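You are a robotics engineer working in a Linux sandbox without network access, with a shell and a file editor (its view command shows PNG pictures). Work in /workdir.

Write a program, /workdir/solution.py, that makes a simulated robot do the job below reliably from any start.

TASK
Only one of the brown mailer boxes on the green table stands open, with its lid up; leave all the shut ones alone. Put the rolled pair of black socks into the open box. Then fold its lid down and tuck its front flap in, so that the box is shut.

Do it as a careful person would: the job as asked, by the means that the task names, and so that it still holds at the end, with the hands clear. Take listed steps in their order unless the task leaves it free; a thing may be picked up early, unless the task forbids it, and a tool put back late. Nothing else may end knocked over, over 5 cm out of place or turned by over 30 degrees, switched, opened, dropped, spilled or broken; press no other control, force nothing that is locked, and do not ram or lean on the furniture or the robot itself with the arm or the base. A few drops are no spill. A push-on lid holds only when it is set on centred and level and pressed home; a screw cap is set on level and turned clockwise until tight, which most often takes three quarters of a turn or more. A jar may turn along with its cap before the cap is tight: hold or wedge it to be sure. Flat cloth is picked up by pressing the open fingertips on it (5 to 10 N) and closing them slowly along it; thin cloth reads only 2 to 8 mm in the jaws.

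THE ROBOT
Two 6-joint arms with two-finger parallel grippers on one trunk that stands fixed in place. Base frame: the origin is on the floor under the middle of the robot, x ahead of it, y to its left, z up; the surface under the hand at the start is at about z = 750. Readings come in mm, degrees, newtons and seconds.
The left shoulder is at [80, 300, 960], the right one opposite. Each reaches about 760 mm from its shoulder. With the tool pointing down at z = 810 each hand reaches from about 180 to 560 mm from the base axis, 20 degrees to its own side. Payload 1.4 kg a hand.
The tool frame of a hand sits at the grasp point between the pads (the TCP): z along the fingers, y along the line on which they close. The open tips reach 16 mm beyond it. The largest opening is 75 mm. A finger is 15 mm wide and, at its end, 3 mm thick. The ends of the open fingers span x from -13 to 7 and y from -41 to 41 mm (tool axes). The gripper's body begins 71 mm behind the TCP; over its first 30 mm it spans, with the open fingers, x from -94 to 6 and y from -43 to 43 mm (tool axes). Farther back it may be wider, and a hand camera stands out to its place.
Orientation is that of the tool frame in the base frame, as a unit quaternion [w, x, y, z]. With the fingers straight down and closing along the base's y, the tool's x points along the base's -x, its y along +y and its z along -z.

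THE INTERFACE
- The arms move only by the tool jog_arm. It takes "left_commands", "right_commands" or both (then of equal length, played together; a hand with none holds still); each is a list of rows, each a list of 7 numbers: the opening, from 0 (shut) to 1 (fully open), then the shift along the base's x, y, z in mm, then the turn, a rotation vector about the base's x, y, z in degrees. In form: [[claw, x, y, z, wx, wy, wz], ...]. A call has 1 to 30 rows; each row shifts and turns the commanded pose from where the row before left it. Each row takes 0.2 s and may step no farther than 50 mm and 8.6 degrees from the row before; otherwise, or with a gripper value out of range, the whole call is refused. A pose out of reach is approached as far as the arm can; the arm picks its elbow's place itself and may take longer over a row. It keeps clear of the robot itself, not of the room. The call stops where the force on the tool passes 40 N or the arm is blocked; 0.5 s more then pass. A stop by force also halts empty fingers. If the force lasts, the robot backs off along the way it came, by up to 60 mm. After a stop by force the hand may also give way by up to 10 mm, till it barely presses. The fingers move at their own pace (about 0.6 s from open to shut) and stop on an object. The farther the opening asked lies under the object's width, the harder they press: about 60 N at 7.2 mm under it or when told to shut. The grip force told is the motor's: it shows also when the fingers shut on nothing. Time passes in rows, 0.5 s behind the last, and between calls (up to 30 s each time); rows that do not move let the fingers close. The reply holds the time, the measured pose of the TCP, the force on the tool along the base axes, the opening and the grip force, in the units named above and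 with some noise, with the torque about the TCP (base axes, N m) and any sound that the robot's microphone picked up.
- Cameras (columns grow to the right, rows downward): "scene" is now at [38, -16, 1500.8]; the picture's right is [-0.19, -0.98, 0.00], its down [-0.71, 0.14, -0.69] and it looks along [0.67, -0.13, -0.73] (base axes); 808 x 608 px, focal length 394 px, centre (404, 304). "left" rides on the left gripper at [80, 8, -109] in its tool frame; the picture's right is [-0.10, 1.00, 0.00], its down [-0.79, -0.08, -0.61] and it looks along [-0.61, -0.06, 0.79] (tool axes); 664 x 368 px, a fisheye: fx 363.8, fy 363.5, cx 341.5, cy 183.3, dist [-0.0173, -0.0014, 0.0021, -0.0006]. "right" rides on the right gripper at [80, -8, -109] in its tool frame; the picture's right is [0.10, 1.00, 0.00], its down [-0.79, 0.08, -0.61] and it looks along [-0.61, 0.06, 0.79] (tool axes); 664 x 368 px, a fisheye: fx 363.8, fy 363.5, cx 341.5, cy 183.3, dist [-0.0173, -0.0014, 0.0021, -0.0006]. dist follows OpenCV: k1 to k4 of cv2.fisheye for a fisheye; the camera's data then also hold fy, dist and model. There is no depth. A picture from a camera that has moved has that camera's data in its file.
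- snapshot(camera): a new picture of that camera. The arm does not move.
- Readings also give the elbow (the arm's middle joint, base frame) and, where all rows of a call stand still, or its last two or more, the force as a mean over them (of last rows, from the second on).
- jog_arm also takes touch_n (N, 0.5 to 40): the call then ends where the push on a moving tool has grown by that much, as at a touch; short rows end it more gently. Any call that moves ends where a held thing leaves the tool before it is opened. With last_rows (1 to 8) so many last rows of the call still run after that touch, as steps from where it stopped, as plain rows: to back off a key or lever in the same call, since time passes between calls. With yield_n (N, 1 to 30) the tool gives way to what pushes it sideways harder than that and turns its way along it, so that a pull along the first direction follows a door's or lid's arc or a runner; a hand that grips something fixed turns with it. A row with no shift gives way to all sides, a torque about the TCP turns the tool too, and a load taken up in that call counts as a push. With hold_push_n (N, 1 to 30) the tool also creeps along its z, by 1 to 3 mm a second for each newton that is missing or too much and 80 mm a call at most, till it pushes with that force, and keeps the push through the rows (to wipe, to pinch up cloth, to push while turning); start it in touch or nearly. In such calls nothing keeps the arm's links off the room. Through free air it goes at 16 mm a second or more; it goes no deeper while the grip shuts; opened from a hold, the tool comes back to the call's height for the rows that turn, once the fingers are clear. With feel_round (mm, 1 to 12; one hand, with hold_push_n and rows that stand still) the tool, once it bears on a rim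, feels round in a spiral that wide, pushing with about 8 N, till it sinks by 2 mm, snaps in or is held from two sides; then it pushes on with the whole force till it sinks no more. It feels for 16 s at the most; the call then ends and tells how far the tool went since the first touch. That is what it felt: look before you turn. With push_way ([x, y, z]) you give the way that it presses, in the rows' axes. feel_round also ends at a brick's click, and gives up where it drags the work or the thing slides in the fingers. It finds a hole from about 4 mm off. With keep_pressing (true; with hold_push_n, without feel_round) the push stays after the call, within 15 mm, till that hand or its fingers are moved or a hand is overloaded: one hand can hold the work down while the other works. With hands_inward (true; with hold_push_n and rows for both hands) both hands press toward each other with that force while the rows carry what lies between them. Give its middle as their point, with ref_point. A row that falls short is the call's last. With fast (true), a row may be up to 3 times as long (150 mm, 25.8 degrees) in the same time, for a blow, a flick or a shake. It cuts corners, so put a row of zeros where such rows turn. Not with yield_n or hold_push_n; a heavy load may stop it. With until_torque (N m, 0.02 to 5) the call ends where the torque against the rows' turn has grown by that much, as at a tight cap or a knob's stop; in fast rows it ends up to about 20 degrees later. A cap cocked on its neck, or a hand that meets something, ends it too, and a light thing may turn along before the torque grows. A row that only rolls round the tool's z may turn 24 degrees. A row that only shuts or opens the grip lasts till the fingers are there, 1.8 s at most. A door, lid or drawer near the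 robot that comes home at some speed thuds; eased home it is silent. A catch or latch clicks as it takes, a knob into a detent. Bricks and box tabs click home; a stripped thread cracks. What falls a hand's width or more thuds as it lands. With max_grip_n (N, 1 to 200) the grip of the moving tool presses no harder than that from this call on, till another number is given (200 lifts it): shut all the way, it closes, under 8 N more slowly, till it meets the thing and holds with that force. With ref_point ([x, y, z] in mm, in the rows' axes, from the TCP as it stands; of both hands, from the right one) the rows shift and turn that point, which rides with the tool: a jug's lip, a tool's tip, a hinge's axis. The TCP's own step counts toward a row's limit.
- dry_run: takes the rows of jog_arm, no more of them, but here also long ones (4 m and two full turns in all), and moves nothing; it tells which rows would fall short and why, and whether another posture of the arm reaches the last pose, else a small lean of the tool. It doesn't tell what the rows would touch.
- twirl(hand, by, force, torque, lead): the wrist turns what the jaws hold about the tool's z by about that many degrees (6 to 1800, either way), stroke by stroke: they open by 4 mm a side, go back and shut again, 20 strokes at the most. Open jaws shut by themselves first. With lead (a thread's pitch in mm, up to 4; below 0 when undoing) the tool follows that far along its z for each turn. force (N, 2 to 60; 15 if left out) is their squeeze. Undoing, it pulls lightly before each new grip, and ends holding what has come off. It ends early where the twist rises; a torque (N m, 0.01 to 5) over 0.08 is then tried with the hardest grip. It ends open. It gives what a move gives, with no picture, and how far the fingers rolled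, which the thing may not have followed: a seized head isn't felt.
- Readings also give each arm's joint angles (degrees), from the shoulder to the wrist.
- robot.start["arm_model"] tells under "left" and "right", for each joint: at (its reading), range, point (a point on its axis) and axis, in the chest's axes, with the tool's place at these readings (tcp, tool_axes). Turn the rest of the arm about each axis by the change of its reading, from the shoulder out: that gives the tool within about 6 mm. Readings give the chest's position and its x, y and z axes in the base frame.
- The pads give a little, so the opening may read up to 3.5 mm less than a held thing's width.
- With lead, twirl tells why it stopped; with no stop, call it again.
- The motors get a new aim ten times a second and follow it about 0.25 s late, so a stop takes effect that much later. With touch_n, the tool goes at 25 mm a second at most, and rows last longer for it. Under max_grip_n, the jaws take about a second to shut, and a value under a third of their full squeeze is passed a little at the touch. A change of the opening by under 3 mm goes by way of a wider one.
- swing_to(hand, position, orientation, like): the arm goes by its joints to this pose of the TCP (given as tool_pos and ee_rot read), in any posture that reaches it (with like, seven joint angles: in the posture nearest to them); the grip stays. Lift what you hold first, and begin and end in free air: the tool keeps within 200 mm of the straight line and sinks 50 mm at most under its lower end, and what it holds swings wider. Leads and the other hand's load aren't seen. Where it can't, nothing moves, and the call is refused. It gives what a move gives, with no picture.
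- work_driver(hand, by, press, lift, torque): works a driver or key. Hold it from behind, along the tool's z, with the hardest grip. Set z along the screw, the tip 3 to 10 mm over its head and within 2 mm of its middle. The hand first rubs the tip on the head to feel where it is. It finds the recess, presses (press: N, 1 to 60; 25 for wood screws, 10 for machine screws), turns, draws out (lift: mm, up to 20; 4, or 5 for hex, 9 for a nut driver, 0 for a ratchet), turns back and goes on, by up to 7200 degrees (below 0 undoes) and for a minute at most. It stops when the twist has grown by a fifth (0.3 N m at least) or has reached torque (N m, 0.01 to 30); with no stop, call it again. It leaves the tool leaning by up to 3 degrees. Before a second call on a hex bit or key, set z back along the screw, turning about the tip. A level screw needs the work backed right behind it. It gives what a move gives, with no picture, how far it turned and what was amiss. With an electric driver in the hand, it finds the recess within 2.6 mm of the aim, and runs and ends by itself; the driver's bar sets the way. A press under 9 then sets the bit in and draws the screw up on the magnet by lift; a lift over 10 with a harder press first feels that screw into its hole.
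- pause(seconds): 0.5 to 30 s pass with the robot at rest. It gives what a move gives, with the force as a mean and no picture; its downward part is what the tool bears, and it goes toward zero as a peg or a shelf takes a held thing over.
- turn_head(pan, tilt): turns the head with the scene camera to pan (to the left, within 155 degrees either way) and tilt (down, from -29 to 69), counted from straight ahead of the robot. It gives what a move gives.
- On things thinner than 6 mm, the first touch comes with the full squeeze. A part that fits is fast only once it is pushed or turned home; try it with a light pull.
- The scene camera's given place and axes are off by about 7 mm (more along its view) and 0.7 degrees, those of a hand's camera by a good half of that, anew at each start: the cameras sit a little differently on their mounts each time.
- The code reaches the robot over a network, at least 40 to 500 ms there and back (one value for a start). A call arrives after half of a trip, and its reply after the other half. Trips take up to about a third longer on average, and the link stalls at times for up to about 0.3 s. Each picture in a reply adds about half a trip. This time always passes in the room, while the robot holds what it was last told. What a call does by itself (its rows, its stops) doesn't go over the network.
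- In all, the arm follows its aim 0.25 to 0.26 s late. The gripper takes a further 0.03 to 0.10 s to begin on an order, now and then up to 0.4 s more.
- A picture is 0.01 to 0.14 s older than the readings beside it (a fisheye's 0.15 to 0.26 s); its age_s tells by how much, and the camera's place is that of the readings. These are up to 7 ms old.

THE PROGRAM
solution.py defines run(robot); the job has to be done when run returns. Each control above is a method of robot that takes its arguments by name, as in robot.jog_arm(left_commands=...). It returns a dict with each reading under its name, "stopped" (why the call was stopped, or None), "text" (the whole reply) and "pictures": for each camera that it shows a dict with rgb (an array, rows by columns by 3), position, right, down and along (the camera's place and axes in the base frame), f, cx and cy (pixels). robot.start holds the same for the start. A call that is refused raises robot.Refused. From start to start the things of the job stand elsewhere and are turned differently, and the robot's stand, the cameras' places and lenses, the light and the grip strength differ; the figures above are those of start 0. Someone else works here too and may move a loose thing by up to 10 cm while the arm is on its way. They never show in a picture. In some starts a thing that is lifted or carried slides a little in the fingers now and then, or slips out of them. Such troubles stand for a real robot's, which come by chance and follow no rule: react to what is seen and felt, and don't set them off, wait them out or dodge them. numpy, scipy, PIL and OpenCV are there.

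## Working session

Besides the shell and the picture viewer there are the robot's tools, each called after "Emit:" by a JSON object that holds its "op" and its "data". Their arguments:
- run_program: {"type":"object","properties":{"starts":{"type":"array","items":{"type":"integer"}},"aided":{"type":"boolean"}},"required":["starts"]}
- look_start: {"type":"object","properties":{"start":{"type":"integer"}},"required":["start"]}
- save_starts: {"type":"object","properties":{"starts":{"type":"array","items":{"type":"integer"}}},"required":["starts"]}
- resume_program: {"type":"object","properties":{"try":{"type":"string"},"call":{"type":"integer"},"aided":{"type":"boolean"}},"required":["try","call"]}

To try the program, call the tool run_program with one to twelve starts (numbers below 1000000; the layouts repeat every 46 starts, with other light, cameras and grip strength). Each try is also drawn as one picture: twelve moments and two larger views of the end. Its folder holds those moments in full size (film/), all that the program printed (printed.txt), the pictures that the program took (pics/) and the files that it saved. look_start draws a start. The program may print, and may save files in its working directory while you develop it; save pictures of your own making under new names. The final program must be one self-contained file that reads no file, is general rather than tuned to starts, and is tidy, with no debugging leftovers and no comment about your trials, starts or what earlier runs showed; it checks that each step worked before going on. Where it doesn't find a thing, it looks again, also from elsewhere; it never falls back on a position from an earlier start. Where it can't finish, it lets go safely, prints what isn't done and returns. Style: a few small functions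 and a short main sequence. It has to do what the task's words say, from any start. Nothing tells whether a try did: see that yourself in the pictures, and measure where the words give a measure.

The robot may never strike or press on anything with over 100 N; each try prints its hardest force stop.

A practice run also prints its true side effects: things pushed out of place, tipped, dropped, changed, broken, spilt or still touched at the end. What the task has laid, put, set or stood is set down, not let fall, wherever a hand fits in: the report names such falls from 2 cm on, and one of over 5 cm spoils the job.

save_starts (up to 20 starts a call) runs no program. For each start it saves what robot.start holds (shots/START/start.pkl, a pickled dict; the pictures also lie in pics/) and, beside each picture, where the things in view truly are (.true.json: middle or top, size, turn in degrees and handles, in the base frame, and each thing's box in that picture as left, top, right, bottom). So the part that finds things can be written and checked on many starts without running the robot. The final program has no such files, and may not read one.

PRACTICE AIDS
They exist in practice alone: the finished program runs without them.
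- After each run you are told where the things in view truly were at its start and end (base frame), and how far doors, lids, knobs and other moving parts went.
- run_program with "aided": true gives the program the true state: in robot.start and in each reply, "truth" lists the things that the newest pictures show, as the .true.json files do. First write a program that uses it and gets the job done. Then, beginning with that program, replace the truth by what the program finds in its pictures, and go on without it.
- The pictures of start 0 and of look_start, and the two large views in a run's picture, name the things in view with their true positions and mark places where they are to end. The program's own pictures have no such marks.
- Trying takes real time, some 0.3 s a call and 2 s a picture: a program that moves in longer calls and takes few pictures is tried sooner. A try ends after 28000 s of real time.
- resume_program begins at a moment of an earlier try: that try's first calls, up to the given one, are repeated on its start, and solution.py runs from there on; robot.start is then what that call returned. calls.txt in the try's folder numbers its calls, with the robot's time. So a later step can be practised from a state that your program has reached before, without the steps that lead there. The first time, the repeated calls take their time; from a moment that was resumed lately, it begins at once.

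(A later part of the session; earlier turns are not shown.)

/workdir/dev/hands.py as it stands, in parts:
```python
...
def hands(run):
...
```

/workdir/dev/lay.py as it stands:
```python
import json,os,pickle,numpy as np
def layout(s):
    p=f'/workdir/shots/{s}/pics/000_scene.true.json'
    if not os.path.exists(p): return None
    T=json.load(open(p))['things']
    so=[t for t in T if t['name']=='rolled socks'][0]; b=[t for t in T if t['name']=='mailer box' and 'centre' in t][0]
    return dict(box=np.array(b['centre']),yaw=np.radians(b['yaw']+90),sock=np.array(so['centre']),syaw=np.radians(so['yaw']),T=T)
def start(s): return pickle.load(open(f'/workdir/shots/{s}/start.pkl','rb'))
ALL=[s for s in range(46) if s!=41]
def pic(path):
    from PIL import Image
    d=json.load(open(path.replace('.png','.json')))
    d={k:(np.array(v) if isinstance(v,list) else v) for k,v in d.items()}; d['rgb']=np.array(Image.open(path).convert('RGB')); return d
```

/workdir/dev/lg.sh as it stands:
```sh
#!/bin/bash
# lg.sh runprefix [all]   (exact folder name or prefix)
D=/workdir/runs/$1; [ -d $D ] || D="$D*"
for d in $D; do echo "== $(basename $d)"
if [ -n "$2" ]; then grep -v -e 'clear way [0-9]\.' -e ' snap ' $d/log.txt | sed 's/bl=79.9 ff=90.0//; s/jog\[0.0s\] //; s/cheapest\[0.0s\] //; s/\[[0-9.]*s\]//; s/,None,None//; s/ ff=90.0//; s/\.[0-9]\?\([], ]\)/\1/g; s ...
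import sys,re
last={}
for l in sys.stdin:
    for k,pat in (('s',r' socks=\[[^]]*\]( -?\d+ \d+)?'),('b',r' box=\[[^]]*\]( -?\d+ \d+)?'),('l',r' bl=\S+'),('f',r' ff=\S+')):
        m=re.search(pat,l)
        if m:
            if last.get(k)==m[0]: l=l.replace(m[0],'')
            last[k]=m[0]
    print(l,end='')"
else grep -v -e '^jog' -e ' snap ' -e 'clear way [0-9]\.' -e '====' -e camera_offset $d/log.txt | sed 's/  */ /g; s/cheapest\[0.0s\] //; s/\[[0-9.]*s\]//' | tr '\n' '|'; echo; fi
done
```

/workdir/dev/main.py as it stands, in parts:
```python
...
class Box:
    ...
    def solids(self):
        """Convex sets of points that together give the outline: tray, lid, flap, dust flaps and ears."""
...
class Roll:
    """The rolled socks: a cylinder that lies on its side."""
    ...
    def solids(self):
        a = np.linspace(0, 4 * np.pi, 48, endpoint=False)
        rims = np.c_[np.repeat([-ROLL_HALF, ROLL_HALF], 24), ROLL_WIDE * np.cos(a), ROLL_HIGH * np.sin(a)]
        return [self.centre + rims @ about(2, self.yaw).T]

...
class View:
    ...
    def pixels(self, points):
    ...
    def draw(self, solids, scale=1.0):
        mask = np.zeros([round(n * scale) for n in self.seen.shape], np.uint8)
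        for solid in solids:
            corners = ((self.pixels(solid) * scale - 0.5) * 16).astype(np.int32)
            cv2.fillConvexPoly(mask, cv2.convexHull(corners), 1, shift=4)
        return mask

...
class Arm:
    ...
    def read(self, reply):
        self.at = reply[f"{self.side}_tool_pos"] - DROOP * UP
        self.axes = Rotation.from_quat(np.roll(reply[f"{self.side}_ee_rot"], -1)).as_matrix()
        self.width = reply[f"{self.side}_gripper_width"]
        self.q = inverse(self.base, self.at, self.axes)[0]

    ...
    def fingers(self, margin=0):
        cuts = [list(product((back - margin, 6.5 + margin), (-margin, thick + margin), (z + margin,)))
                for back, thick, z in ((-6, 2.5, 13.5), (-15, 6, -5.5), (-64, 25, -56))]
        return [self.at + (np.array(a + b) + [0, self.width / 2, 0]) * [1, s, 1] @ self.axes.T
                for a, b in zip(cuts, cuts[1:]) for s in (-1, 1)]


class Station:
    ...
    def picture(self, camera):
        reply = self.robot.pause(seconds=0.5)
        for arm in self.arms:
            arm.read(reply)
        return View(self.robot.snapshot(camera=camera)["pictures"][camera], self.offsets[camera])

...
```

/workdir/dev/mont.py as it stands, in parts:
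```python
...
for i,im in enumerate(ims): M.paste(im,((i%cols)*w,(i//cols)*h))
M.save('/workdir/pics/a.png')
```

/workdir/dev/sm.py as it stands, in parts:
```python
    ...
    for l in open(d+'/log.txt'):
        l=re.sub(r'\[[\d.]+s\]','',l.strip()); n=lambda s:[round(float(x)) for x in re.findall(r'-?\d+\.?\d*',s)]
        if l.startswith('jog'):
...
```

```bash
cd /workdir/dev; sed -n 296,530p main.py
```

```text
# ---------------------------------------------------------------- vision

def zoom(image, k):
    return cv2.resize(image, None, fx=k, fy=k, interpolation=cv2.INTER_AREA if k < 1 else cv2.INTER_LINEAR)


class View:
    """A picture with soft maps (-1 to 1) of brown card, green table and black things, and of what is not hidden."""

    def __init__(self, picture, offset=np.zeros(3)):
        self.picture = picture
        self.axes = np.stack([picture["right"], picture["down"], picture["along"]], 1)
        self.place = picture["position"] + self.axes @ offset
        self.fisheye = picture.get("model") == "fisheye"
        self.focal = np.array([picture["f"], picture.get("fy", picture["f"])])
        self.middle = np.array([picture["cx"], picture["cy"]])
        rgb = cv2.GaussianBlur(picture["rgb"].astype(np.float32), (0, 0), 0.8) + 4
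        bright, (red, yellow) = rgb.max(2), -np.diff(np.log(rgb)).transpose(2, 0, 1)
        for tint in (0.2, 0.08):
            grey = (np.hypot(red, yellow) < tint) & (bright < 240)
            if grey.any():
                red, yellow = red - np.median(red[grey]), yellow - np.median(yellow[grey])
        self.card = np.minimum((red - 0.055 - 0.05 * yellow) / 0.06, (yellow - 0.17) / 0.1).clip(-1, 1)
        self.green = np.minimum((0.1 - red) / 0.06, (yellow - 0.15) / 0.1).clip(-1, 1)
        self.black = np.minimum((115 - bright) / 30, (0.22 - np.hypot(red, yellow)) / 0.12).clip(-1, 1)
        self.dark = -np.log(bright.clip(35, 90))
        self.seen = np.ones_like(bright)

    def pixels(self, points):
        d = (points - self.place) @ self.axes
        if not self.fisheye:
            return d[..., :2] / np.maximum(d[..., 2:], 30) * self.focal + self.middle
        off = np.linalg.norm(d[..., :2], axis=-1, keepdims=True) + 1e-9
        angle = np.arctan2(off, d[..., 2:])
        bent = angle * np.polyval([*self.picture["dist"][::-1], 1], np.minimum(angle, 1.3) ** 2)
        return d[..., :2] / off * bent * self.focal + self.middle

    def at_height(self, pixel, z):
        flat = (pixel - self.middle) / self.focal
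        angle = np.linalg.norm(flat) + 1e-9
        ray = self.axes @ [*flat, angle / np.tan(angle) if self.fisheye else 1]
        return self.place + ray * (z - self.place[2]) / min(ray[2], -0.05)

    def draw(self, solids, scale=1.0):
        mask = np.zeros([round(n * scale) for n in self.seen.shape], np.uint8)
        for solid in solids:
            corners = ((self.pixels(solid) * scale - 0.5) * 16).astype(np.int32)
            cv2.fillConvexPoly(mask, cv2.convexHull(corners), 1, shift=4)
        return mask

    def without(self, solids):
        view = copy(self)
        view.seen = self.seen * (1 - self.draw(solids))
        return view

    def contrast(self, shade, blur):
        mean = cv2.GaussianBlur(shade * self.seen, (0, 0), blur) / (cv2.GaussianBlur(self.seen, (0, 0), blur) + 1e-6)
        return self.seen * (shade - mean)

    def overlap(self, solids, weights):
        """The sum of the weights (a map of any scale) within the outline of the solids."""
        scale = len(weights) / len(self.seen)
        mask = self.draw(solids, scale)[:, :weights.shape[1]]
        x, y, w, h = cv2.boundingRect(mask)
        part = np.s_[y:y + h, x:x + w]
        return cv2.mean(weights[part], mask[part])[0] * cv2.countNonZero(mask[part]) / scale ** 2 if w else 0.0

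    def shares(self, solids, shade, rim):
        """The shares of this shade inside the outline and in a rim round it, and the share of the inside that is seen."""
        inside = self.draw(solids)
        around = cv2.dilate(inside, None, iterations=rim + 1) - cv2.dilate(inside, None)
        parts = [((shade > 0) * self.seen * m).sum() / ((self.seen * m).sum() + 1) for m in (inside, around)]
        return *parts, (self.seen * inside).sum() / (inside.sum() + 1)


def fit(score, x, steps, rounds=2):
    """The parameters near x with the highest score."""
    x, n = np.array(x, float), len(x)
    for k in range(rounds):
        simplex = np.r_[np.zeros((1, n)), (-1) ** k * np.eye(n)]
        found = minimize(lambda d: -score(x + d * steps), simplex[0], method="Nelder-Mead",
                         options={"initial_simplex": simplex, "xatol": 0.03, "fatol": np.inf, "maxfev": 60 * n})
        x = x + found.x * steps
    return x


def fit_box(view, guesses):
    """The box that best matches the card in the picture, near one of the guesses; None if it matches poorly."""
    def match(x):
        box, size = Box(*x[:5]), x[5]
        oddness = (((x[3:] - usual) / [10, 15, 0.015]) ** 2).sum()
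        return view.overlap([box.origin + size * (s - box.origin) for s in box.solids()], fine) - 15 * oddness

    rough = zoom(view.contrast(view.card, 20) + 0.3 * view.seen * np.minimum(view.card, 0), 0.25)
    fine = zoom(view.contrast(view.card, 5), 2)
    found = []
    for guess in sorted(guesses, key=lambda b: view.overlap(b.solids(), rough))[-4:]:
        usual = [guess.lid, guess.flap, 1]
        x = fit(lambda x: view.overlap(Box(*x, *usual[:2]).solids(), rough), astuple(guess)[:3], [20, 20, 0.12])
        x = fit(lambda x: match(np.r_[x, usual]), x, [6, 6, 0.02])
        x = fit(match, np.r_[x, usual], [4, 4, 0.015, 4, 10, 0.015])
        found.append((match(x), Box(*x[:5])))
    box = max(found, key=lambda f: f[0])[1]
    inside, around, seen = view.shares(box.solids(), view.card, 5)
    return box if inside > 0.85 and around < 0.6 and seen > 0.3 else None


def behind_walls(view, box, point):
    """The view without those panels of the box that stand between the camera and the point."""
    def between(centre, axes, half):
        normal = axes[:, half.argmin()]
        return ((view.place - centre) @ normal) * ((point - centre) @ normal) < 0
    return view.without([c + CORNERS * (h + 1) @ axes.T for c, axes, h in box.blocks() if between(c, axes, h)])


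def fit_roll(view, guess):
    """How well (up to 1) a black roll near the guess matches the picture, and that roll."""
    size = view.focal[0] * ROLL_WIDE / np.linalg.norm(guess.centre - view.place)
    x, stiffness = astuple(guess), 1e-4 if view.fisheye else 5e-3
    for blur, step in (size, 12), (size / 4, 4):
        weights = zoom(view.contrast(view.black, blur), 1 if view.fisheye else 2)
        x = fit(lambda x: view.overlap(Roll(*x).solids(), weights) - stiffness * size * blur * (x[2] - TABLE - ROLL_HIGH) ** 2,
                x, step * np.array([1, 1, 0.5, 0.03]))
    roll = Roll(*x)
    inside, around, seen = view.shares(roll.solids(), view.black, round(size / 3))
    return (inside - around) * min(1, seen / 0.45), roll


def find_roll(view, box):
    """The black blob on the table or in the box that looks most like the roll, or None."""
    blobs = cv2.morphologyEx(((view.black > 0.3) * view.seen).astype(np.uint8), cv2.MORPH_OPEN, np.ones((5, 5)))
    _, _, stats, middles = cv2.connectedComponentsWithStats(blobs)
    found = [(0, None)]
    for area, middle in zip(stats[1:, cv2.CC_STAT_AREA], middles[1:]):
        centre = view.at_height(middle, TABLE + ROLL_HIGH)
        if np.linalg.norm(centre - box.origin) > 700 or not 0.2 < area / (view.draw(Roll(*centre, 0).solids()).sum() + 1) < 2.5:
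            continue
        part = behind_walls(view, box, centre)
        match, roll = max((fit_roll(part, Roll(*centre, yaw)) for yaw in (0, 1, 2)), key=lambda f: f[0])
        rim = cv2.morphologyEx(view.draw(roll.solids()), cv2.MORPH_GRADIENT, np.ones((21, 21))) > view.draw(roll.solids())
        ground = ((np.maximum(view.green, view.card) > 0) * view.seen)[rim].sum() / (rim.sum() + 1)
        if match > 0.55 and ground > 0.4:
            found.append((match + ground, roll))
    return max(found, key=lambda f: f[0])[1]


def camera_offset(view, fingers):
    """The shift along a hand camera's axes that makes the fingers show where the arm reads them."""
    x = np.zeros(3)
    for blur, step in (12, 6), (4, 2):
        weights = zoom(view.contrast(view.dark, blur), 2)
        x = fit(lambda x: view.overlap([f - view.axes @ x for f in fingers], weights), x, step)
    return x * (np.linalg.norm(x) < 25)


# ---------------------------------------------------------------- the robot

class Arm:
    """One arm: p and R are the pose it was told, at and axes the pose it reads."""

    def __init__(self, robot, side):
        self.robot, self.side, self.sign = robot, side, SIDES[side]
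        self.base = np.array([60.0, 300.0 * self.sign, 960.0 - DROOP])
        self.read(robot.start)
        self.p, self.R, self.claw = self.at, self.axes, float(self.width > 70)
        self.loaded = self.thud = False
        self.grasp = None

    def read(self, reply):
        self.at = reply[f"{self.side}_tool_pos"] - DROOP * UP
        self.axes = Rotation.from_quat(np.roll(reply[f"{self.side}_ee_rot"], -1)).as_matrix()
        self.width = reply[f"{self.side}_gripper_width"]
        self.q = inverse(self.base, self.at, self.axes)[0]

    def jog(self, rows, **options):
        for k in range(0, len(rows), 30):
            reply = self.robot.jog_arm(**{f"{self.side}_commands": np.array(rows[k:k + 30]).tolist()}, **options)
            self.read(reply)
            self.thud |= "thud" in reply["text"]
            if reply["stopped"] or "out of reach" in reply["text"]:
                self.p, self.R = self.at, self.axes
                self.loaded &= "left the tool" not in reply["text"]
                raise Trouble(f"the {self.side} arm {reply['stopped'] or 'fell short'}")

    def move(self, *poses, speed=100):
        """Go straight from pose to pose as far as the joints allow, at this many mm a second at most."""
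        rows, postures = [], inverse(self.base, *map(np.array, zip(*poses))).clip(*LIMITS)
        for p, R, _ in zip(*forward(self.base, postures)):
            step = np.r_[p - self.p, Rotation.from_matrix(R @ self.R.T).as_rotvec(degrees=True)]
            n = int(max(np.linalg.norm(step[:3]) / (0.2 * speed), np.linalg.norm(step[3:]) / 8)) + 1
            rows += [[self.claw, *step / n]] * n
            self.p, self.R = p, R
        self.jog(rows)

    def follow(self, postures, speed=200):
        way = [self.q]
        for q in postures:
            way += list(np.linspace(way[-1], q, int(abs(q - way[-1]).max() / 0.1) + 2)[1:])
        self.move(*zip(*forward(self.base, np.array(way[1:]))[:2]), speed=speed)

    def settle(self, p, R):
        """Go to a pose nearby and take out what the soft joints leave of the way."""
        for _ in range(2):
            self.move((p + np.clip(self.p - self.at, -12, 12), R), speed=50)
            if np.linalg.norm(p - self.at) < 3:
                break

    def grip(self, claw, shift=np.zeros(3)):
        """Open or shut the fingers slowly while the hand shifts."""
        rows = [[c, *shift / 8, 0, 0, 0] for c in np.linspace(self.claw, claw, 9)[1:]]
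        self.claw, self.p = claw, self.p + shift
        self.jog(rows + [[claw, *np.zeros(6)]] * 8, max_grip_n=SQUEEZE)
        self.loaded = claw == 0 and self.width > 4

    def blocks(self):
        centres, radii, _ = balls(self.base, self.q, self.width)
        return [block(c, max(r, 25), self.axes) for c, r in zip(centres[0], radii) if r > 20 or r == 9]

    def outline(self):
        centres, radii, _ = balls(self.base, self.q, self.width, self.loaded)
        return [c + (1.25 * r + 20) * ATTITUDES[:60, 0] for c, r in zip(centres[0], radii)]

    def fingers(self, margin=0):
        cuts = [list(product((back - margin, 6.5 + margin), (-margin, thick + margin), (z + margin,)))
                for back, thick, z in ((-6, 2.5, 13.5), (-15, 6, -5.5), (-64, 25, -56))]
        return [self.at + (np.array(a + b) + [0, self.width / 2, 0]) * [1, s, 1] @ self.axes.T
                for a, b in zip(cuts, cuts[1:]) for s in (-1, 1)]


class Station:
    """The robot and what it knows of its table."""

    def __init__(self, robot):
        self.robot = robot
```

```bash
cd /workdir/dev; ./lg.sh 019_start42 all | cut -c1-200 | head -190
```

```text
== 019_start42
camera_offset [14 0 -2]
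camera_offset [-4 -6 9]
fit_box 555 -118 -133 lid 79 flap 89 [99 34 98]
#3 l t=4 n=3 at=[396 299 924] err=[-1 0 -6] 0 q=[0 25 85 71 0 0] F=[0 0 -2] w=74 bl=79 box=[554 -115 792] -135 0 socks=[773 192 780] 101 0
#4 l t=6 n=7 at=[230 419 981] err=[-1 1 2] 0 q=[35 -14 114 70 0 1] F=[4 1 3] w=74
#5 r t=7 n=3 at=[306 -301 924] err=[-1 -1 -5] 0 q=[0 5 110 65 0 0] F=[0 0 -1] w=74
#6 r t=9 n=6 at=[234 -419 977] err=[2 -1 -1] 0 q=[-34 -14 115 68 0 0] F=[2 0 1] w=74
fit_box 555 -114 -133 lid 79 flap 89 [99 32 100]
find_box ========
find_roll [774 199 772] 102 local [-57 379 22]
take the socks to the box 4.9
choose_grasp left -36
reach the socks 4.8
#12 l t=22 n=28 at=[751 220 952] err=[-3 4 5] 0 q=[-5 54 57 7 23 77] F=[-11 1 0] w=74
#13 l t=24 n=7 at=[709 258 836] err=[0 -1 -2] 0 q=[-1 55 75 -3 26 80] F=[-1 0 -1] w=74 socks=[811 248 780] 102 0
fit_roll 0.00 [764 225 772] 101
#16 l t=27 n=5 at=[706 260 916] err=[-3 0 -13] 1 q=[0 48 69 12 26 81] F=[-3 0 -2] w=74
#17 l t=34 n=30 at=[235 416 978] err=[2 -1 0] 0 q=[34 -14 115 68 0 0] F=[3 1 2] w=74
find_roll [811 256 773] 106 local [-69 445 23]
take the socks to the box 9.4
choose_grasp left -30
reach the socks 9.1
#20 l t=43 n=30 at=[777 273 948] err=[-2 4 2] 0 q=[-3 57 61 -10 13 80] F=[-14 0 1] w=74
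#21 l t=45 n=7 at=[722 300 825] err=[0 -1 -7] 0 q=[0 58 82 -23 16 82] F=[5 -1 0] w=74
fit_roll 0.58 [811 269 812] 103
#24 l t=49 n=5 at=[721 301 915] err=[-1 0 -14] 0 q=[1 47 79 -9 16 82] F=[0 0 -1] w=74
#25 l t=55 n=30 at=[237 418 978] err=[5 0 0] 0 q=[34 -13 114 68 0 0] F=[5 1 3] w=74
find_roll [811 256 773] 106 local [-69 445 23]
take the socks to the box 9.4
choose_grasp left -30
reach the socks 9.1
#28 l t=64 n=30 at=[777 270 948] err=[-2 2 2] 0 q=[-3 57 60 -9 13 80] F=[-11 1 0] w=74
#29 l t=66 n=7 at=[724 299 828] err=[1 -1 -4] 0 q=[0 58 82 -23 16 82] F=[8 0 -3] w=74
fit_roll 0.61 [813 267 810] 103
align [2 11 37]
close_in ========
reach the socks 8.3
#32 l t=70 n=6 at=[775 290 859] err=[0 3 7] 1 q=[0 66 64 -19 17 84] F=[-10 0 1] w=74
#33 l t=71 n=2 at=[776 283 844] err=[0 2 4] 0 q=[-1 68 63 -19 17 84] F=[-6 0 1] w=74 socks=[797 245 775]
fit_roll 0.65 [788 268 809] 96
reach the socks 5.6
#36 l t=74 n=3 at=[753 286 831] err=[-3 -1 -16] 1 q=[2 65 58 2 26 87] F=[-1 -1 -3] w=74 socks=[785 242 777]
#37 l t=75 n=2 at=[757 290 849] err=[-3 -1 -15] 1 q=[2 65 55 6 26 87] F=[2 0 -4] w=74
fit_roll 0.76 [785 270 810] 91
reach the socks 5.7
#40 l t=79 n=8 at=[782 277 821] err=[9 3 27] 3 q=[2 83 23 22 30 90] F=[-10 0 3] w=74 socks=[778 242 778]
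#41 l t=80 n=3 at=[774 274 792] err=[-4 4 -24] 2 q=[2 80 37 12 30 90] F=[17 0 -4] w=74 socks=[799 240 775]
fit_roll 0.76 [797 265 809] 85
reach the socks 7.6
#44 l t=83 n=4 at=[803 265 843] err=[0 2 2] 0 q=[0 82 28 9 28 89] F=[-10 1 0] w=74 socks=[811 238 774]
#45 l t=84 n=2 at=[803 266 829] err=[2 0 2] 0 q=[0 83 28 7 28 89] F=[6 0 0] w=74 socks=[812 234 774]
fit_roll 0.66 [814 257 806] 75
reach the socks 12.7
#48 l t=91 n=22 at=[814 256 830] err=[0 3 5] 0 q=[-4 85 31 -4 -20 -85] F=[-15 1 3] w=74 socks=[837 209 774]
#49 l t=92 n=1 at=[816 253 827] err=[0 2 5] 0 q=[-5 87 27 -2 -20 -85] F=[-13 2 3] w=74
fit_roll 0.50 [824 246 780] 96
PRINT stow_socks: the socks do not lie where they were seen
#52 l t=94 n=3 at=[782 243 830] err=[0 1 -13] 1 q=[-6 72 56 -15 -21 -86] F=[13 0 -3] w=74
#53 l t=96 n=5 at=[779 243 910] err=[-1 1 -19] 1 q=[-6 63 55 -4 -21 -86] F=[0 0 -2] w=74
#54 l t=102 n=28 at=[233 421 978] err=[1 3 0] 0 q=[35 -14 114 68 0 0] F=[3 0 2] w=74
let_go ========
find_roll [831 223 772] 72 local [-27 427 22]
take the socks to the box 15.4
choose_grasp left 0
reach the socks 15.1
#58 l t=113 n=34 at=[776 241 951] err=[-1 3 4] 0 q=[-6 58 58 -3 10 96] F=[-5 0 0] w=74
#59 l t=115 n=7 at=[724 267 836] err=[0 -4 -6] 0 q=[-3 57 80 -15 13 98] F=[9 0 -3] w=74
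fit_roll 0.89 [837 222 812] 70
align [6 0 39]
close_in ========
reach the socks 15.3
#62 l t=119 n=6 at=[772 249 869] err=[1 2 9] 1 q=[-4 64 61 -9 13 97] F=[1 0 0] w=74
#63 l t=120 n=2 at=[770 241 848] err=[0 0 5] 0 q=[-5 66 61 -10 13 97] F=[-5 0 2] w=74
fit_roll 0.81 [835 221 809] 69
reach the socks 14.1
#66 l t=123 n=5 at=[816 231 836] err=[2 4 12] 1 q=[-6 86 28 -1 13 96] F=[-14 2 2] w=74
#67 l t=124 n=1 at=[811 227 814] err=[0 5 -2] 0 q=[-6 87 29 0 13 96] F=[-12 2 3] w=74
fit_roll 0.68 [839 221 808] 70
#70 l t=126 n=2 at=[822 226 823] err=[10 3 39] 4 q=[-6 92 20 -2 13 96] F=[-4 1 4] w=74
 #71 !! [] stopped in row 2 (left hand): the force on the tool passed its limit at 40 N (the readings are from after the stop); the commanded pose is now the measured one
PRINT stow_socks: the left arm stopped in row 2 (left hand): the force on the tool passed its limit at 40 N (the readings are from after the stop); the commanded pose is now the measured one
#72 l t=129 n=2 at=[778 237 801] err=[0 -3 -1] 1 q=[-5 75 58 -19 14 97] F=[10 -1 -4] w=51 socks=[808 218 777]
#73 l t=131 n=7 at=[784 238 933] err=[6 -2 3] 0 q=[-5 62 54 -3 14 97] F=[-1 -1 -1] w=21 socks=[812 217 777]
#75 l t=139 n=34 at=[238 416 998] err=[5 -1 19] 1 q=[32 -13 109 73 -2 -1] F=[2 0 2] w=0
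let_go ========
find_roll [813 232 773] 71 local [-51 418 23]
take the socks to the box 10.3
choose_grasp left -24
reach the socks 10.0
#78 l t=147 n=26 at=[784 223 969] err=[4 -2 23] 1 q=[-5 59 52 -3 -11 -84] F=[-13 1 0] w=74
#79 l t=149 n=7 at=[720 205 840] err=[2 2 7] 2 q=[-8 57 80 -19 -14 -85] F=[7 -1 -2] w=74
fit_roll 0.93 [767 180 793] 69
#82 l t=152 n=5 at=[721 203 935] err=[3 0 5] 2 q=[-8 47 75 -4 -14 -85] F=[5 -1 -3] w=74
#83 l t=156 n=16 at=[235 417 998] err=[3 0 19] 1 q=[33 -13 109 73 -2 -2] F=[3 1 2] w=74
find_roll [812 232 773] 71 local [-51 418 23]
take the socks to the box 10.2
choose_grasp left 0
reach the socks 9.9
#87 l t=168 n=36 at=[782 248 969] err=[0 2 22] 1 q=[-5 58 58 -7 12 96] F=[-8 1 0] w=74
#88 l t=170 n=7 at=[733 276 847] err=[5 -3 8] 0 q=[-2 57 80 -20 15 98] F=[2 0 -4] w=74
fit_roll 0.69 [808 236 814] 66
#91 l t=173 n=5 at=[733 277 934] err=[4 -2 4] 0 q=[-2 48 76 -6 15 98] F=[0 -1 -1] w=74
#93 l t=182 n=35 at=[240 417 997] err=[8 0 18] 1 q=[32 -12 109 73 -2 -1] F=[2 1 2] w=74
find_roll [812 233 773] 70 local [-52 418 23]
take the socks to the box 10.2
choose_grasp left -24
reach the socks 9.9
#96 l t=190 n=26 at=[781 226 968] err=[2 -1 22] 1 q=[-5 59 54 -4 -10 -83] F=[-8 1 0] w=74
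#97 l t=192 n=7 at=[718 206 841] err=[2 1 8] 2 q=[-8 56 81 -20 -13 -84] F=[3 0 0] w=74
fit_roll 0.95 [767 180 793] 69
#100 l t=195 n=5 at=[719 206 937] err=[3 1 7] 2 q=[-8 46 75 -4 -13 -84] F=[0 0 -3] w=74
#101 l t=199 n=16 at=[237 417 1000] err=[5 0 21] 2 q=[32 -13 109 73 -2 -2] F=[2 0 0] w=74
find_roll [813 232 772] 71 local [-51 418 22]
take the socks to the box 10.2
choose_grasp left -24
reach the socks 10.0
#104 l t=208 n=26 at=[784 226 968] err=[3 0 22] 1 q=[-5 59 52 -3 -12 -84] F=[-7 0 0] w=74
#105 l t=210 n=7 at=[720 199 844] err=[2 -3 11] 2 q=[-9 56 80 -19 -15 -86] F=[9 0 -4] w=74
fit_roll 0.93 [770 181 792] 68
#108 l t=213 n=5 at=[722 199 935] err=[5 -2 5] 2 q=[-9 47 74 -3 -15 -86] F=[0 1 -2] w=74
#109 l t=218 n=20 at=[238 415 1003] err=[5 -2 24] 1 q=[32 -13 108 74 -2 -2] F=[1 -1 0] w=74
find_roll [813 233 772] 71 local [-50 419 22]
PRINT stow_socks: the socks do not show under the hand
#112 l t=221 n=2 at=[236 415 1001] err=[3 -2 22] 1 q=[32 -13 109 74 -2 -2] F=[4 0 2] w=74
let_go ========
find_roll [813 233 772] 71 local [-50 419 22]
take the socks to the box 11.3
choose_grasp left -18
reach the socks 11.0
#115 l t=230 n=26 at=[774 229 971] err=[1 0 24] 1 q=[-3 58 52 3 -4 -82] F=[-14 1 0] w=74
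#116 l t=232 n=7 at=[712 210 846] err=[1 -2 8] 2 q=[-6 54 80 -13 -6 -83] F=[9 -1 -3] w=74
fit_roll 0.92 [773 188 794] 69
#119 l t=235 n=5 at=[712 212 936] err=[2 -1 6] 2 q=[-5 46 74 1 -6 -83] F=[0 0 -2] w=74
#120 l t=239 n=15 at=[235 417 999] err=[2 0 20] 1 q=[33 -13 109 73 -2 -1] F=[3 0 3] w=74
find_roll [813 232 772] 71 local [-51 418 22]
align [-40 -44 21]
take the socks to the box 5.4
choose_grasp left -24
reach the socks 5.1
#123 l t=249 n=28 at=[751 179 997] err=[0 -1 26] 1 q=[-10 56 41 22 -15 -83] F=[-15 3 -2] w=74
#124 l t=251 n=7 at=[695 159 877] err=[2 1 10] 2 q=[-13 51 72 7 -18 -85] F=[0 0 -2] w=74
fit_roll 0.89 [785 193 789] 68
align [12 5 -4]
close_in ========
reach the socks 5.6
#127 l t=255 n=8 at=[751 179 851] err=[3 -4 28] 1 q=[-10 65 54 5 -14 -83] F=[-2 0 1] w=74
#128 l t=256 n=1 at=[749 185 844] err=[3 -4 22] 1 q=[-9 65 56 4 -14 -83] F=[3 -1 0] w=74
fit_roll 0.89 [789 200 786] 64
reach the socks 6.1
#131 l t=259 n=6 at=[793 197 834] err=[6 -4 40] 1 q=[-6 81 31 8 -7 -79] F=[-8 1 1] w=74 socks=[806 219 778]
#132 l t=260 n=1 at=[785 198 807] err=[0 -2 13] 2 q=[-6 82 32 8 -7 -79] F=[4 0 -1] w=74 socks=[813 217 777]
fit_roll 0.74 [789 204 785] 63
#135 l t=262 n=2 at=[790 198 796] err=[5 -2 32] 0 q=[-6 85 31 5 -7 -79] F=[-15 2 4] w=74
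#136 l t=270 n=16 at=[789 198 792] err=[4 -2 28] 0 q=[-6 85 30 5 -7 -79] F=[1 0 1] w=10 socks=[814 215 776]
#137 l t=272 n=7 at=[740 195 794] err=[1 0 7] 2 q=[-7 68 64 -9 -7 -79] F=[10 -1 -3] w=10 socks=[769 215 775]
#138 l t=276 n=16 at=[740 195 815] err=[2 0 9] 1 q=[-7 65 65 -8 -7 -79] F=[6 0 -2] w=74 socks=[777 213 775]
reach the socks 3.0
#139 l t=278 n=5 at=[707 191 840] err=[2 0 12] 1 q=[-9 62 53 24 -12 -77] F=[-3 1 0] w=74
#140 l t=279 n=1 at=[707 191 840] err=[2 0 15] 1 q=[-9 62 53 24 -12 -77] F=[1 0 -1] w=74
fit_roll 0.91 [756 200 782] 75
reach the socks 3.9
#143 l t=281 n=2 at=[723 187 841] err=[1 0 24] 1 q=[-11 63 53 19 -21 -87] F=[-6 1 1] w=74
#144 l t=282 n=1 at=[725 187 842] err=[2 0 25] 1 q=[-11 64 52 19 -21 -87] F=[-8 1 0] w=74
fit_roll 0.92 [758 194 780] 72
reach the socks 3.9
#147 l t=285 n=5 at=[766 187 830] err=[8 -3 43] 1 q=[-10 81 22 28 -18 -84] F=[2 -1 1] w=74
#148 l t=286 n=1 at=[751 190 801] err=[0 -3 15] 2 q=[-10 79 31 25 -18 -84] F=[13 -2 0] w=74
fit_roll 0.87 [757 201 782] 72
#151 l t=289 n=2 at=[755 190 791] err=[3 -3 30] 0 q=[-10 79 34 21 -18 -84] F=[5 -1 2] w=74
#152 l t=296 n=16 at=[755 191 785] err=[3 -2 24] 0 q=[-10 79 34 20 -18 -84] F=[4 -1 0] w=12 socks=[774 213 773]
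 #153 !! ['left hand out of reach approached as far as the arm can: row 9 (row 9: the arm is stretched; short by 10 mm and 0 degrees)'] None
PRINT stow_socks: the left arm fell short
#154 l t=300 n=3 at=[759 190 918] err=[0 0 -19] 2 q=[-10 67 34 26 -18 -84] F=[16 -3 0] w=12 socks=[790 210 934]
#155 l t=302 n=7 at=[762 190 814] err=[1 0 7] 0 q=[-10 79 29 24 -18 -83] F=[-14 1 2] w=12 socks=[780 213 801]
#156 l t=304 n=4 at=[763 190 786] err=[3 0 7] 0 q=[-10 83 28 21 -18 -84] F=[-7 1 1] w=12 socks=[780 215 774]
#157 l t=305 n=1 at=[762 190 785] err=[2 0 -1] 0 q=[-10 82 29 21 -18 -84] F=[11 -1 -1] w=12 socks=[780 215 773]
#158 l t=308 n=16 at=[762 190 801] err=[2 0 -1] 0 q=[-10 81 27 24 -18 -83] F=[4 0 0] w=74 socks=[781 215 775]
#159 l t=310 n=6 at=[743 188 856] err=[4 2 -3] 0 q=[-10 67 43 22 -18 -84] F=[12 -1 0] w=74
#160 l t=317 n=16 at=[741 188 855] err=[2 2 -4] 0 q=[-10 67 44 22 -18 -84] F=[7 -1 0] w=0
set_down ========
#161 l t=319 n=2 at=[713 184 874] err=[1 4 -6] 0 q=[-11 57 58 18 -19 -84] F=[11 -1 0] w=0
#162 l t=324 n=24 at=[235 421 980] err=[3 3 1] 0 q=[35 -14 114 69 0 0] F=[4 0 0] w=0
let_go ========
find_roll [760 197 771] 80 local [-71 394 21]
take the socks to the box 5.0
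choose_grasp left -12
reach the socks 4.6
#165 l t=331 n=16 at=[736 193 956] err=[-2 2 7] 0 q=[-8 52 57 15 -11 -89] F=[-14 2 0] w=74
#166 l t=333 n=6 at=[689 171 849] err=[3 0 -3] 0 q=[-11 52 75 5 -13 -91] F=[9 -1 0] w=74
```

```bash
cd /workdir/dev; cat hands.py; cat t22.py; ls ../runs/019_start42/pics | grep left | grep png | tr '\n' ' '; sed -n 68,76p ../runs/019_start42/calls.txt | cut -c1-300
```

```text
from snaps import *
cam=np.array([80,8,-109.]); A=np.array([[-0.10,1,0],[-0.79,-0.08,-0.61],[-0.61,-0.06,0.79]]).T
def hands(run):
    F=sorted(glob.glob(run+'/pics/*_left.png'))[1:]; L=open(run+'/log.txt').read().split('\n')
    off=np.array(re.search(r'\] \[(.*)\]',L[0])[1].split(),float); k=0
    for l in L:
        if 'snap left' in l:
            m=re.search(r'socks=\[(.*?)\],(\S+?),',l); f=F[k]; k+=1
            if not m: continue
            P=pic(f); v=View(P,off); a=Arm.__new__(Arm); a.axes=v.axes@np.linalg.inv(A); a.at=P['position']-a.axes@cam; a.width=75
            yield f,v.without(a.fingers(2) + [a.at + (CORNERS * [50, 70, 12] + [-44, 0, -74]) @ a.axes.T]),a,np.array(m[1].split(','),float),m[2]=='None'
from hands import *
def sol(x):
    a = np.linspace(0, 4 * np.pi, 48, endpoint=False)
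    return [x[:3]+np.c_[np.repeat([-x[6], x[6]], 24), x[4] * np.cos(a), x[5] * np.sin(a)]@about(2,x[3]).T]
def ft(v,x,free,k,z0=782):
    x=np.array(x,float); x0=x.copy(); size=v.focal[0]*27/np.linalg.norm(x[:3]-v.place)
    for blur,step in (size,12),(size/4,4):
        w=v.contrast(v.black,blur)
        def sc(y):
            z=x.copy(); z[free]=y
            return v.overlap(sol(z),w)-size*blur*(k*(z[2]-z0)**2+0.02*((z[4:]-x0[4:])**2).sum())
        x[free]=fit(sc,x[free],step*np.array([1,1,.5,.03,.3,.3,.3])[free])
    return x
for run in ['013_start15','015_start12','018_start15','018_start24','018_start27','018_start45']:
    for f,v,a,t,awake in hands('../runs/'+run):
        g=[*t,np.arctan2(-a.axes[0,1],a.axes[1,1])]
        x1=ft(v,g+[27,23.5,41],[0,1,2,3],5e-5); x2=ft(v,g+[28,24,42.5],[0,1,2,3,4,5],2e-3)
        print(run[:3],run[9:],f[-12:-9],'AW' if awake else 'sl',int(np.linalg.norm(a.at-t)),(x1[:3]-t).round(),(x2[:3]-t).round(),x2[4:6])
000_left.png 017_left.png 028_left.png 039_left.png 044_left.png 049_left.png 054_left.png 059_left.png 064_left.png 077_left.png 082_left.png 087_left.png 101_left.png 112_left.png 123_left.png 131_left.png 143_left.png 152_left.png 157_left.png 161_left.png 170_left.png 174_left.png 179_left.png 199_left.png 203_left.png 207_left.png 68 125.3 s pause
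69 125.5 s snapshot
70 126.8 s jog_arm
71 127.9 s jog_arm
72 129.2 s jog_arm
73 131.2 s jog_arm
74 137.9 s jog_arm
75 139.3 s jog_arm
76 140.5 s pause
```

```bash
cd /workdir/dev; cat snaps.py; cat > t30.py <<'E'
from hands import *
run='../runs/'+sys.argv[1]; want=sys.argv[2:]
L=open(run+'/log.txt').read().split('\n')
fits=[[float(x) for x in re.findall(r'-?\d+\.?\d*',l[14:])] for l in L if l.startswith('fit_roll')]
ims=[]
for (f,v,a,t,aw),x in zip(hands(run),fits):
    if f[-12:-9] not in want: continue
    im=v.picture['rgb'][:,:,::-1].copy(); im=(255*(im/255.)**0.6).astype(np.uint8)
    r=Roll(*x[1:4],np.radians(x[4]))
    for s,c in ((r.solids(),(0,0,255)),(a.fingers(),(255,255,0))):
        cs,_=cv2.findContours(v.draw(s),cv2.RETR_LIST,cv2.CHAIN_APPROX_NONE); cv2.drawContours(im,cs,-1,c,1)
    cv2.circle(im,tuple(v.pixels(t).astype(int)),4,(0,255,0),-1)
    cv2.putText(im,f[-12:-9],(5,20),0,0.7,(255,255,255),2)
    ims.append(im)
while len(ims)%2: ims.append(ims[0]*0)
cv2.imwrite('/workdir/pics/a.png',np.vstack([np.hstack(ims[i:i+2]) for i in range(0,len(ims),2)]))
E
python3 t30.py 019_start42 028 054 087 101 161 179
```

```text
import re,glob
from main import *
from lay import *
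np.set_printoptions(precision=1, suppress=True, linewidth=200)
def snaps(run):
    """scene pictures of a run with the logged joint angles and truth"""
    F=sorted(glob.glob(run+'/pics/*_scene.png'))[1:]; Q={}; W={}; T={}; k=0
    for l in open(run+'/log.txt'):
        m=re.search(r' ([lr]) t=.*q=\[([^]]*)\].* w=([\d.]+)',l)
        if m: Q[m[1]]=np.radians([float(x) for x in m[2].split()]); W[m[1]]=float(m[3])
        m=re.search(r'box=\[(-?\d+), (-?\d+), \d+\],(-?\d+)',l)
        if m: T['box']=[float(x) for x in m.groups()]
        m=re.search(r'socks=\[(.*?)\]',l)
        if m: T['sock']=np.array(m[1].split(','),float)
        if 'snap scene' in l:
            m=re.search(r'bl=(-?[\d.]+)(?: ff=(-?[\d.]+))?',l)
            if m: T['lid']=float(m[1]); T['flap']=float(m[2] or 0)
            if len(Q)==2:
                v=View(pic(F[k]))
                for s,y in (('l',300),('r',-300)):
                    c,r,_=balls(np.array([60,y,952.]),Q[s],W[s]); v=v.without([a+(1.25*b+20)*ATTITUDES[:60,0] for a,b in zip(c[0],r)])
                yield F[k],v,dict(T)
            k+=1
def overlay(v,solids,c,w,h,k=2):
    c=v.pixels(c).astype(int); row=[]
    for im in (v.picture['rgb'],np.dstack([(v.card*v.seen+1)*127]*3).astype(np.uint8)):
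        im=cv2.resize(im,None,fx=k,fy=k,interpolation=cv2.INTER_CUBIC); cv2.drawContours(im,cv2.findContours(v.draw(solids,k),0,1)[0],-1,(255,0,0),1)
        row.append(im[(c[1]-h)*k:(c[1]+h)*k,(c[0]-w)*k:(c[0]+w)*k])
    return np.vstack(row)Traceback (most recent call last):
  File "/workdir/dev/t30.py", line 2, in <module>
    run='../runs/'+sys.argv[1]; want=sys.argv[2:]
                   ^^^
NameError: name 'sys' is not defined. Did you forget to import 'sys'?
```

View /workdir/pics/a.png

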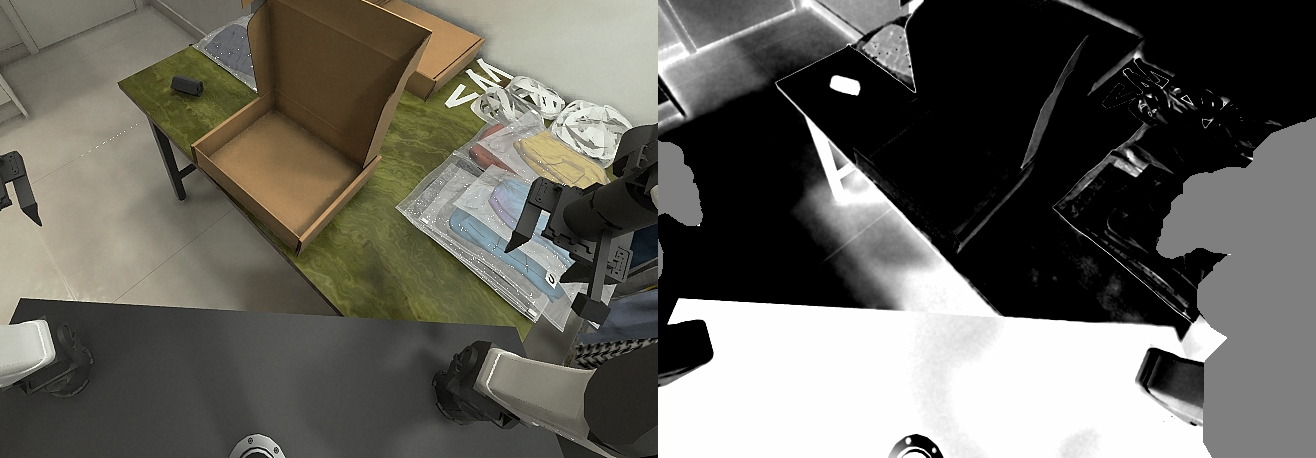

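```bash
cd /workdir/dev; sed -i '1i import sys' t30.py; python3 t30.py 019_start42 028 054 087 101 161 179
```

```text
(no output)
```

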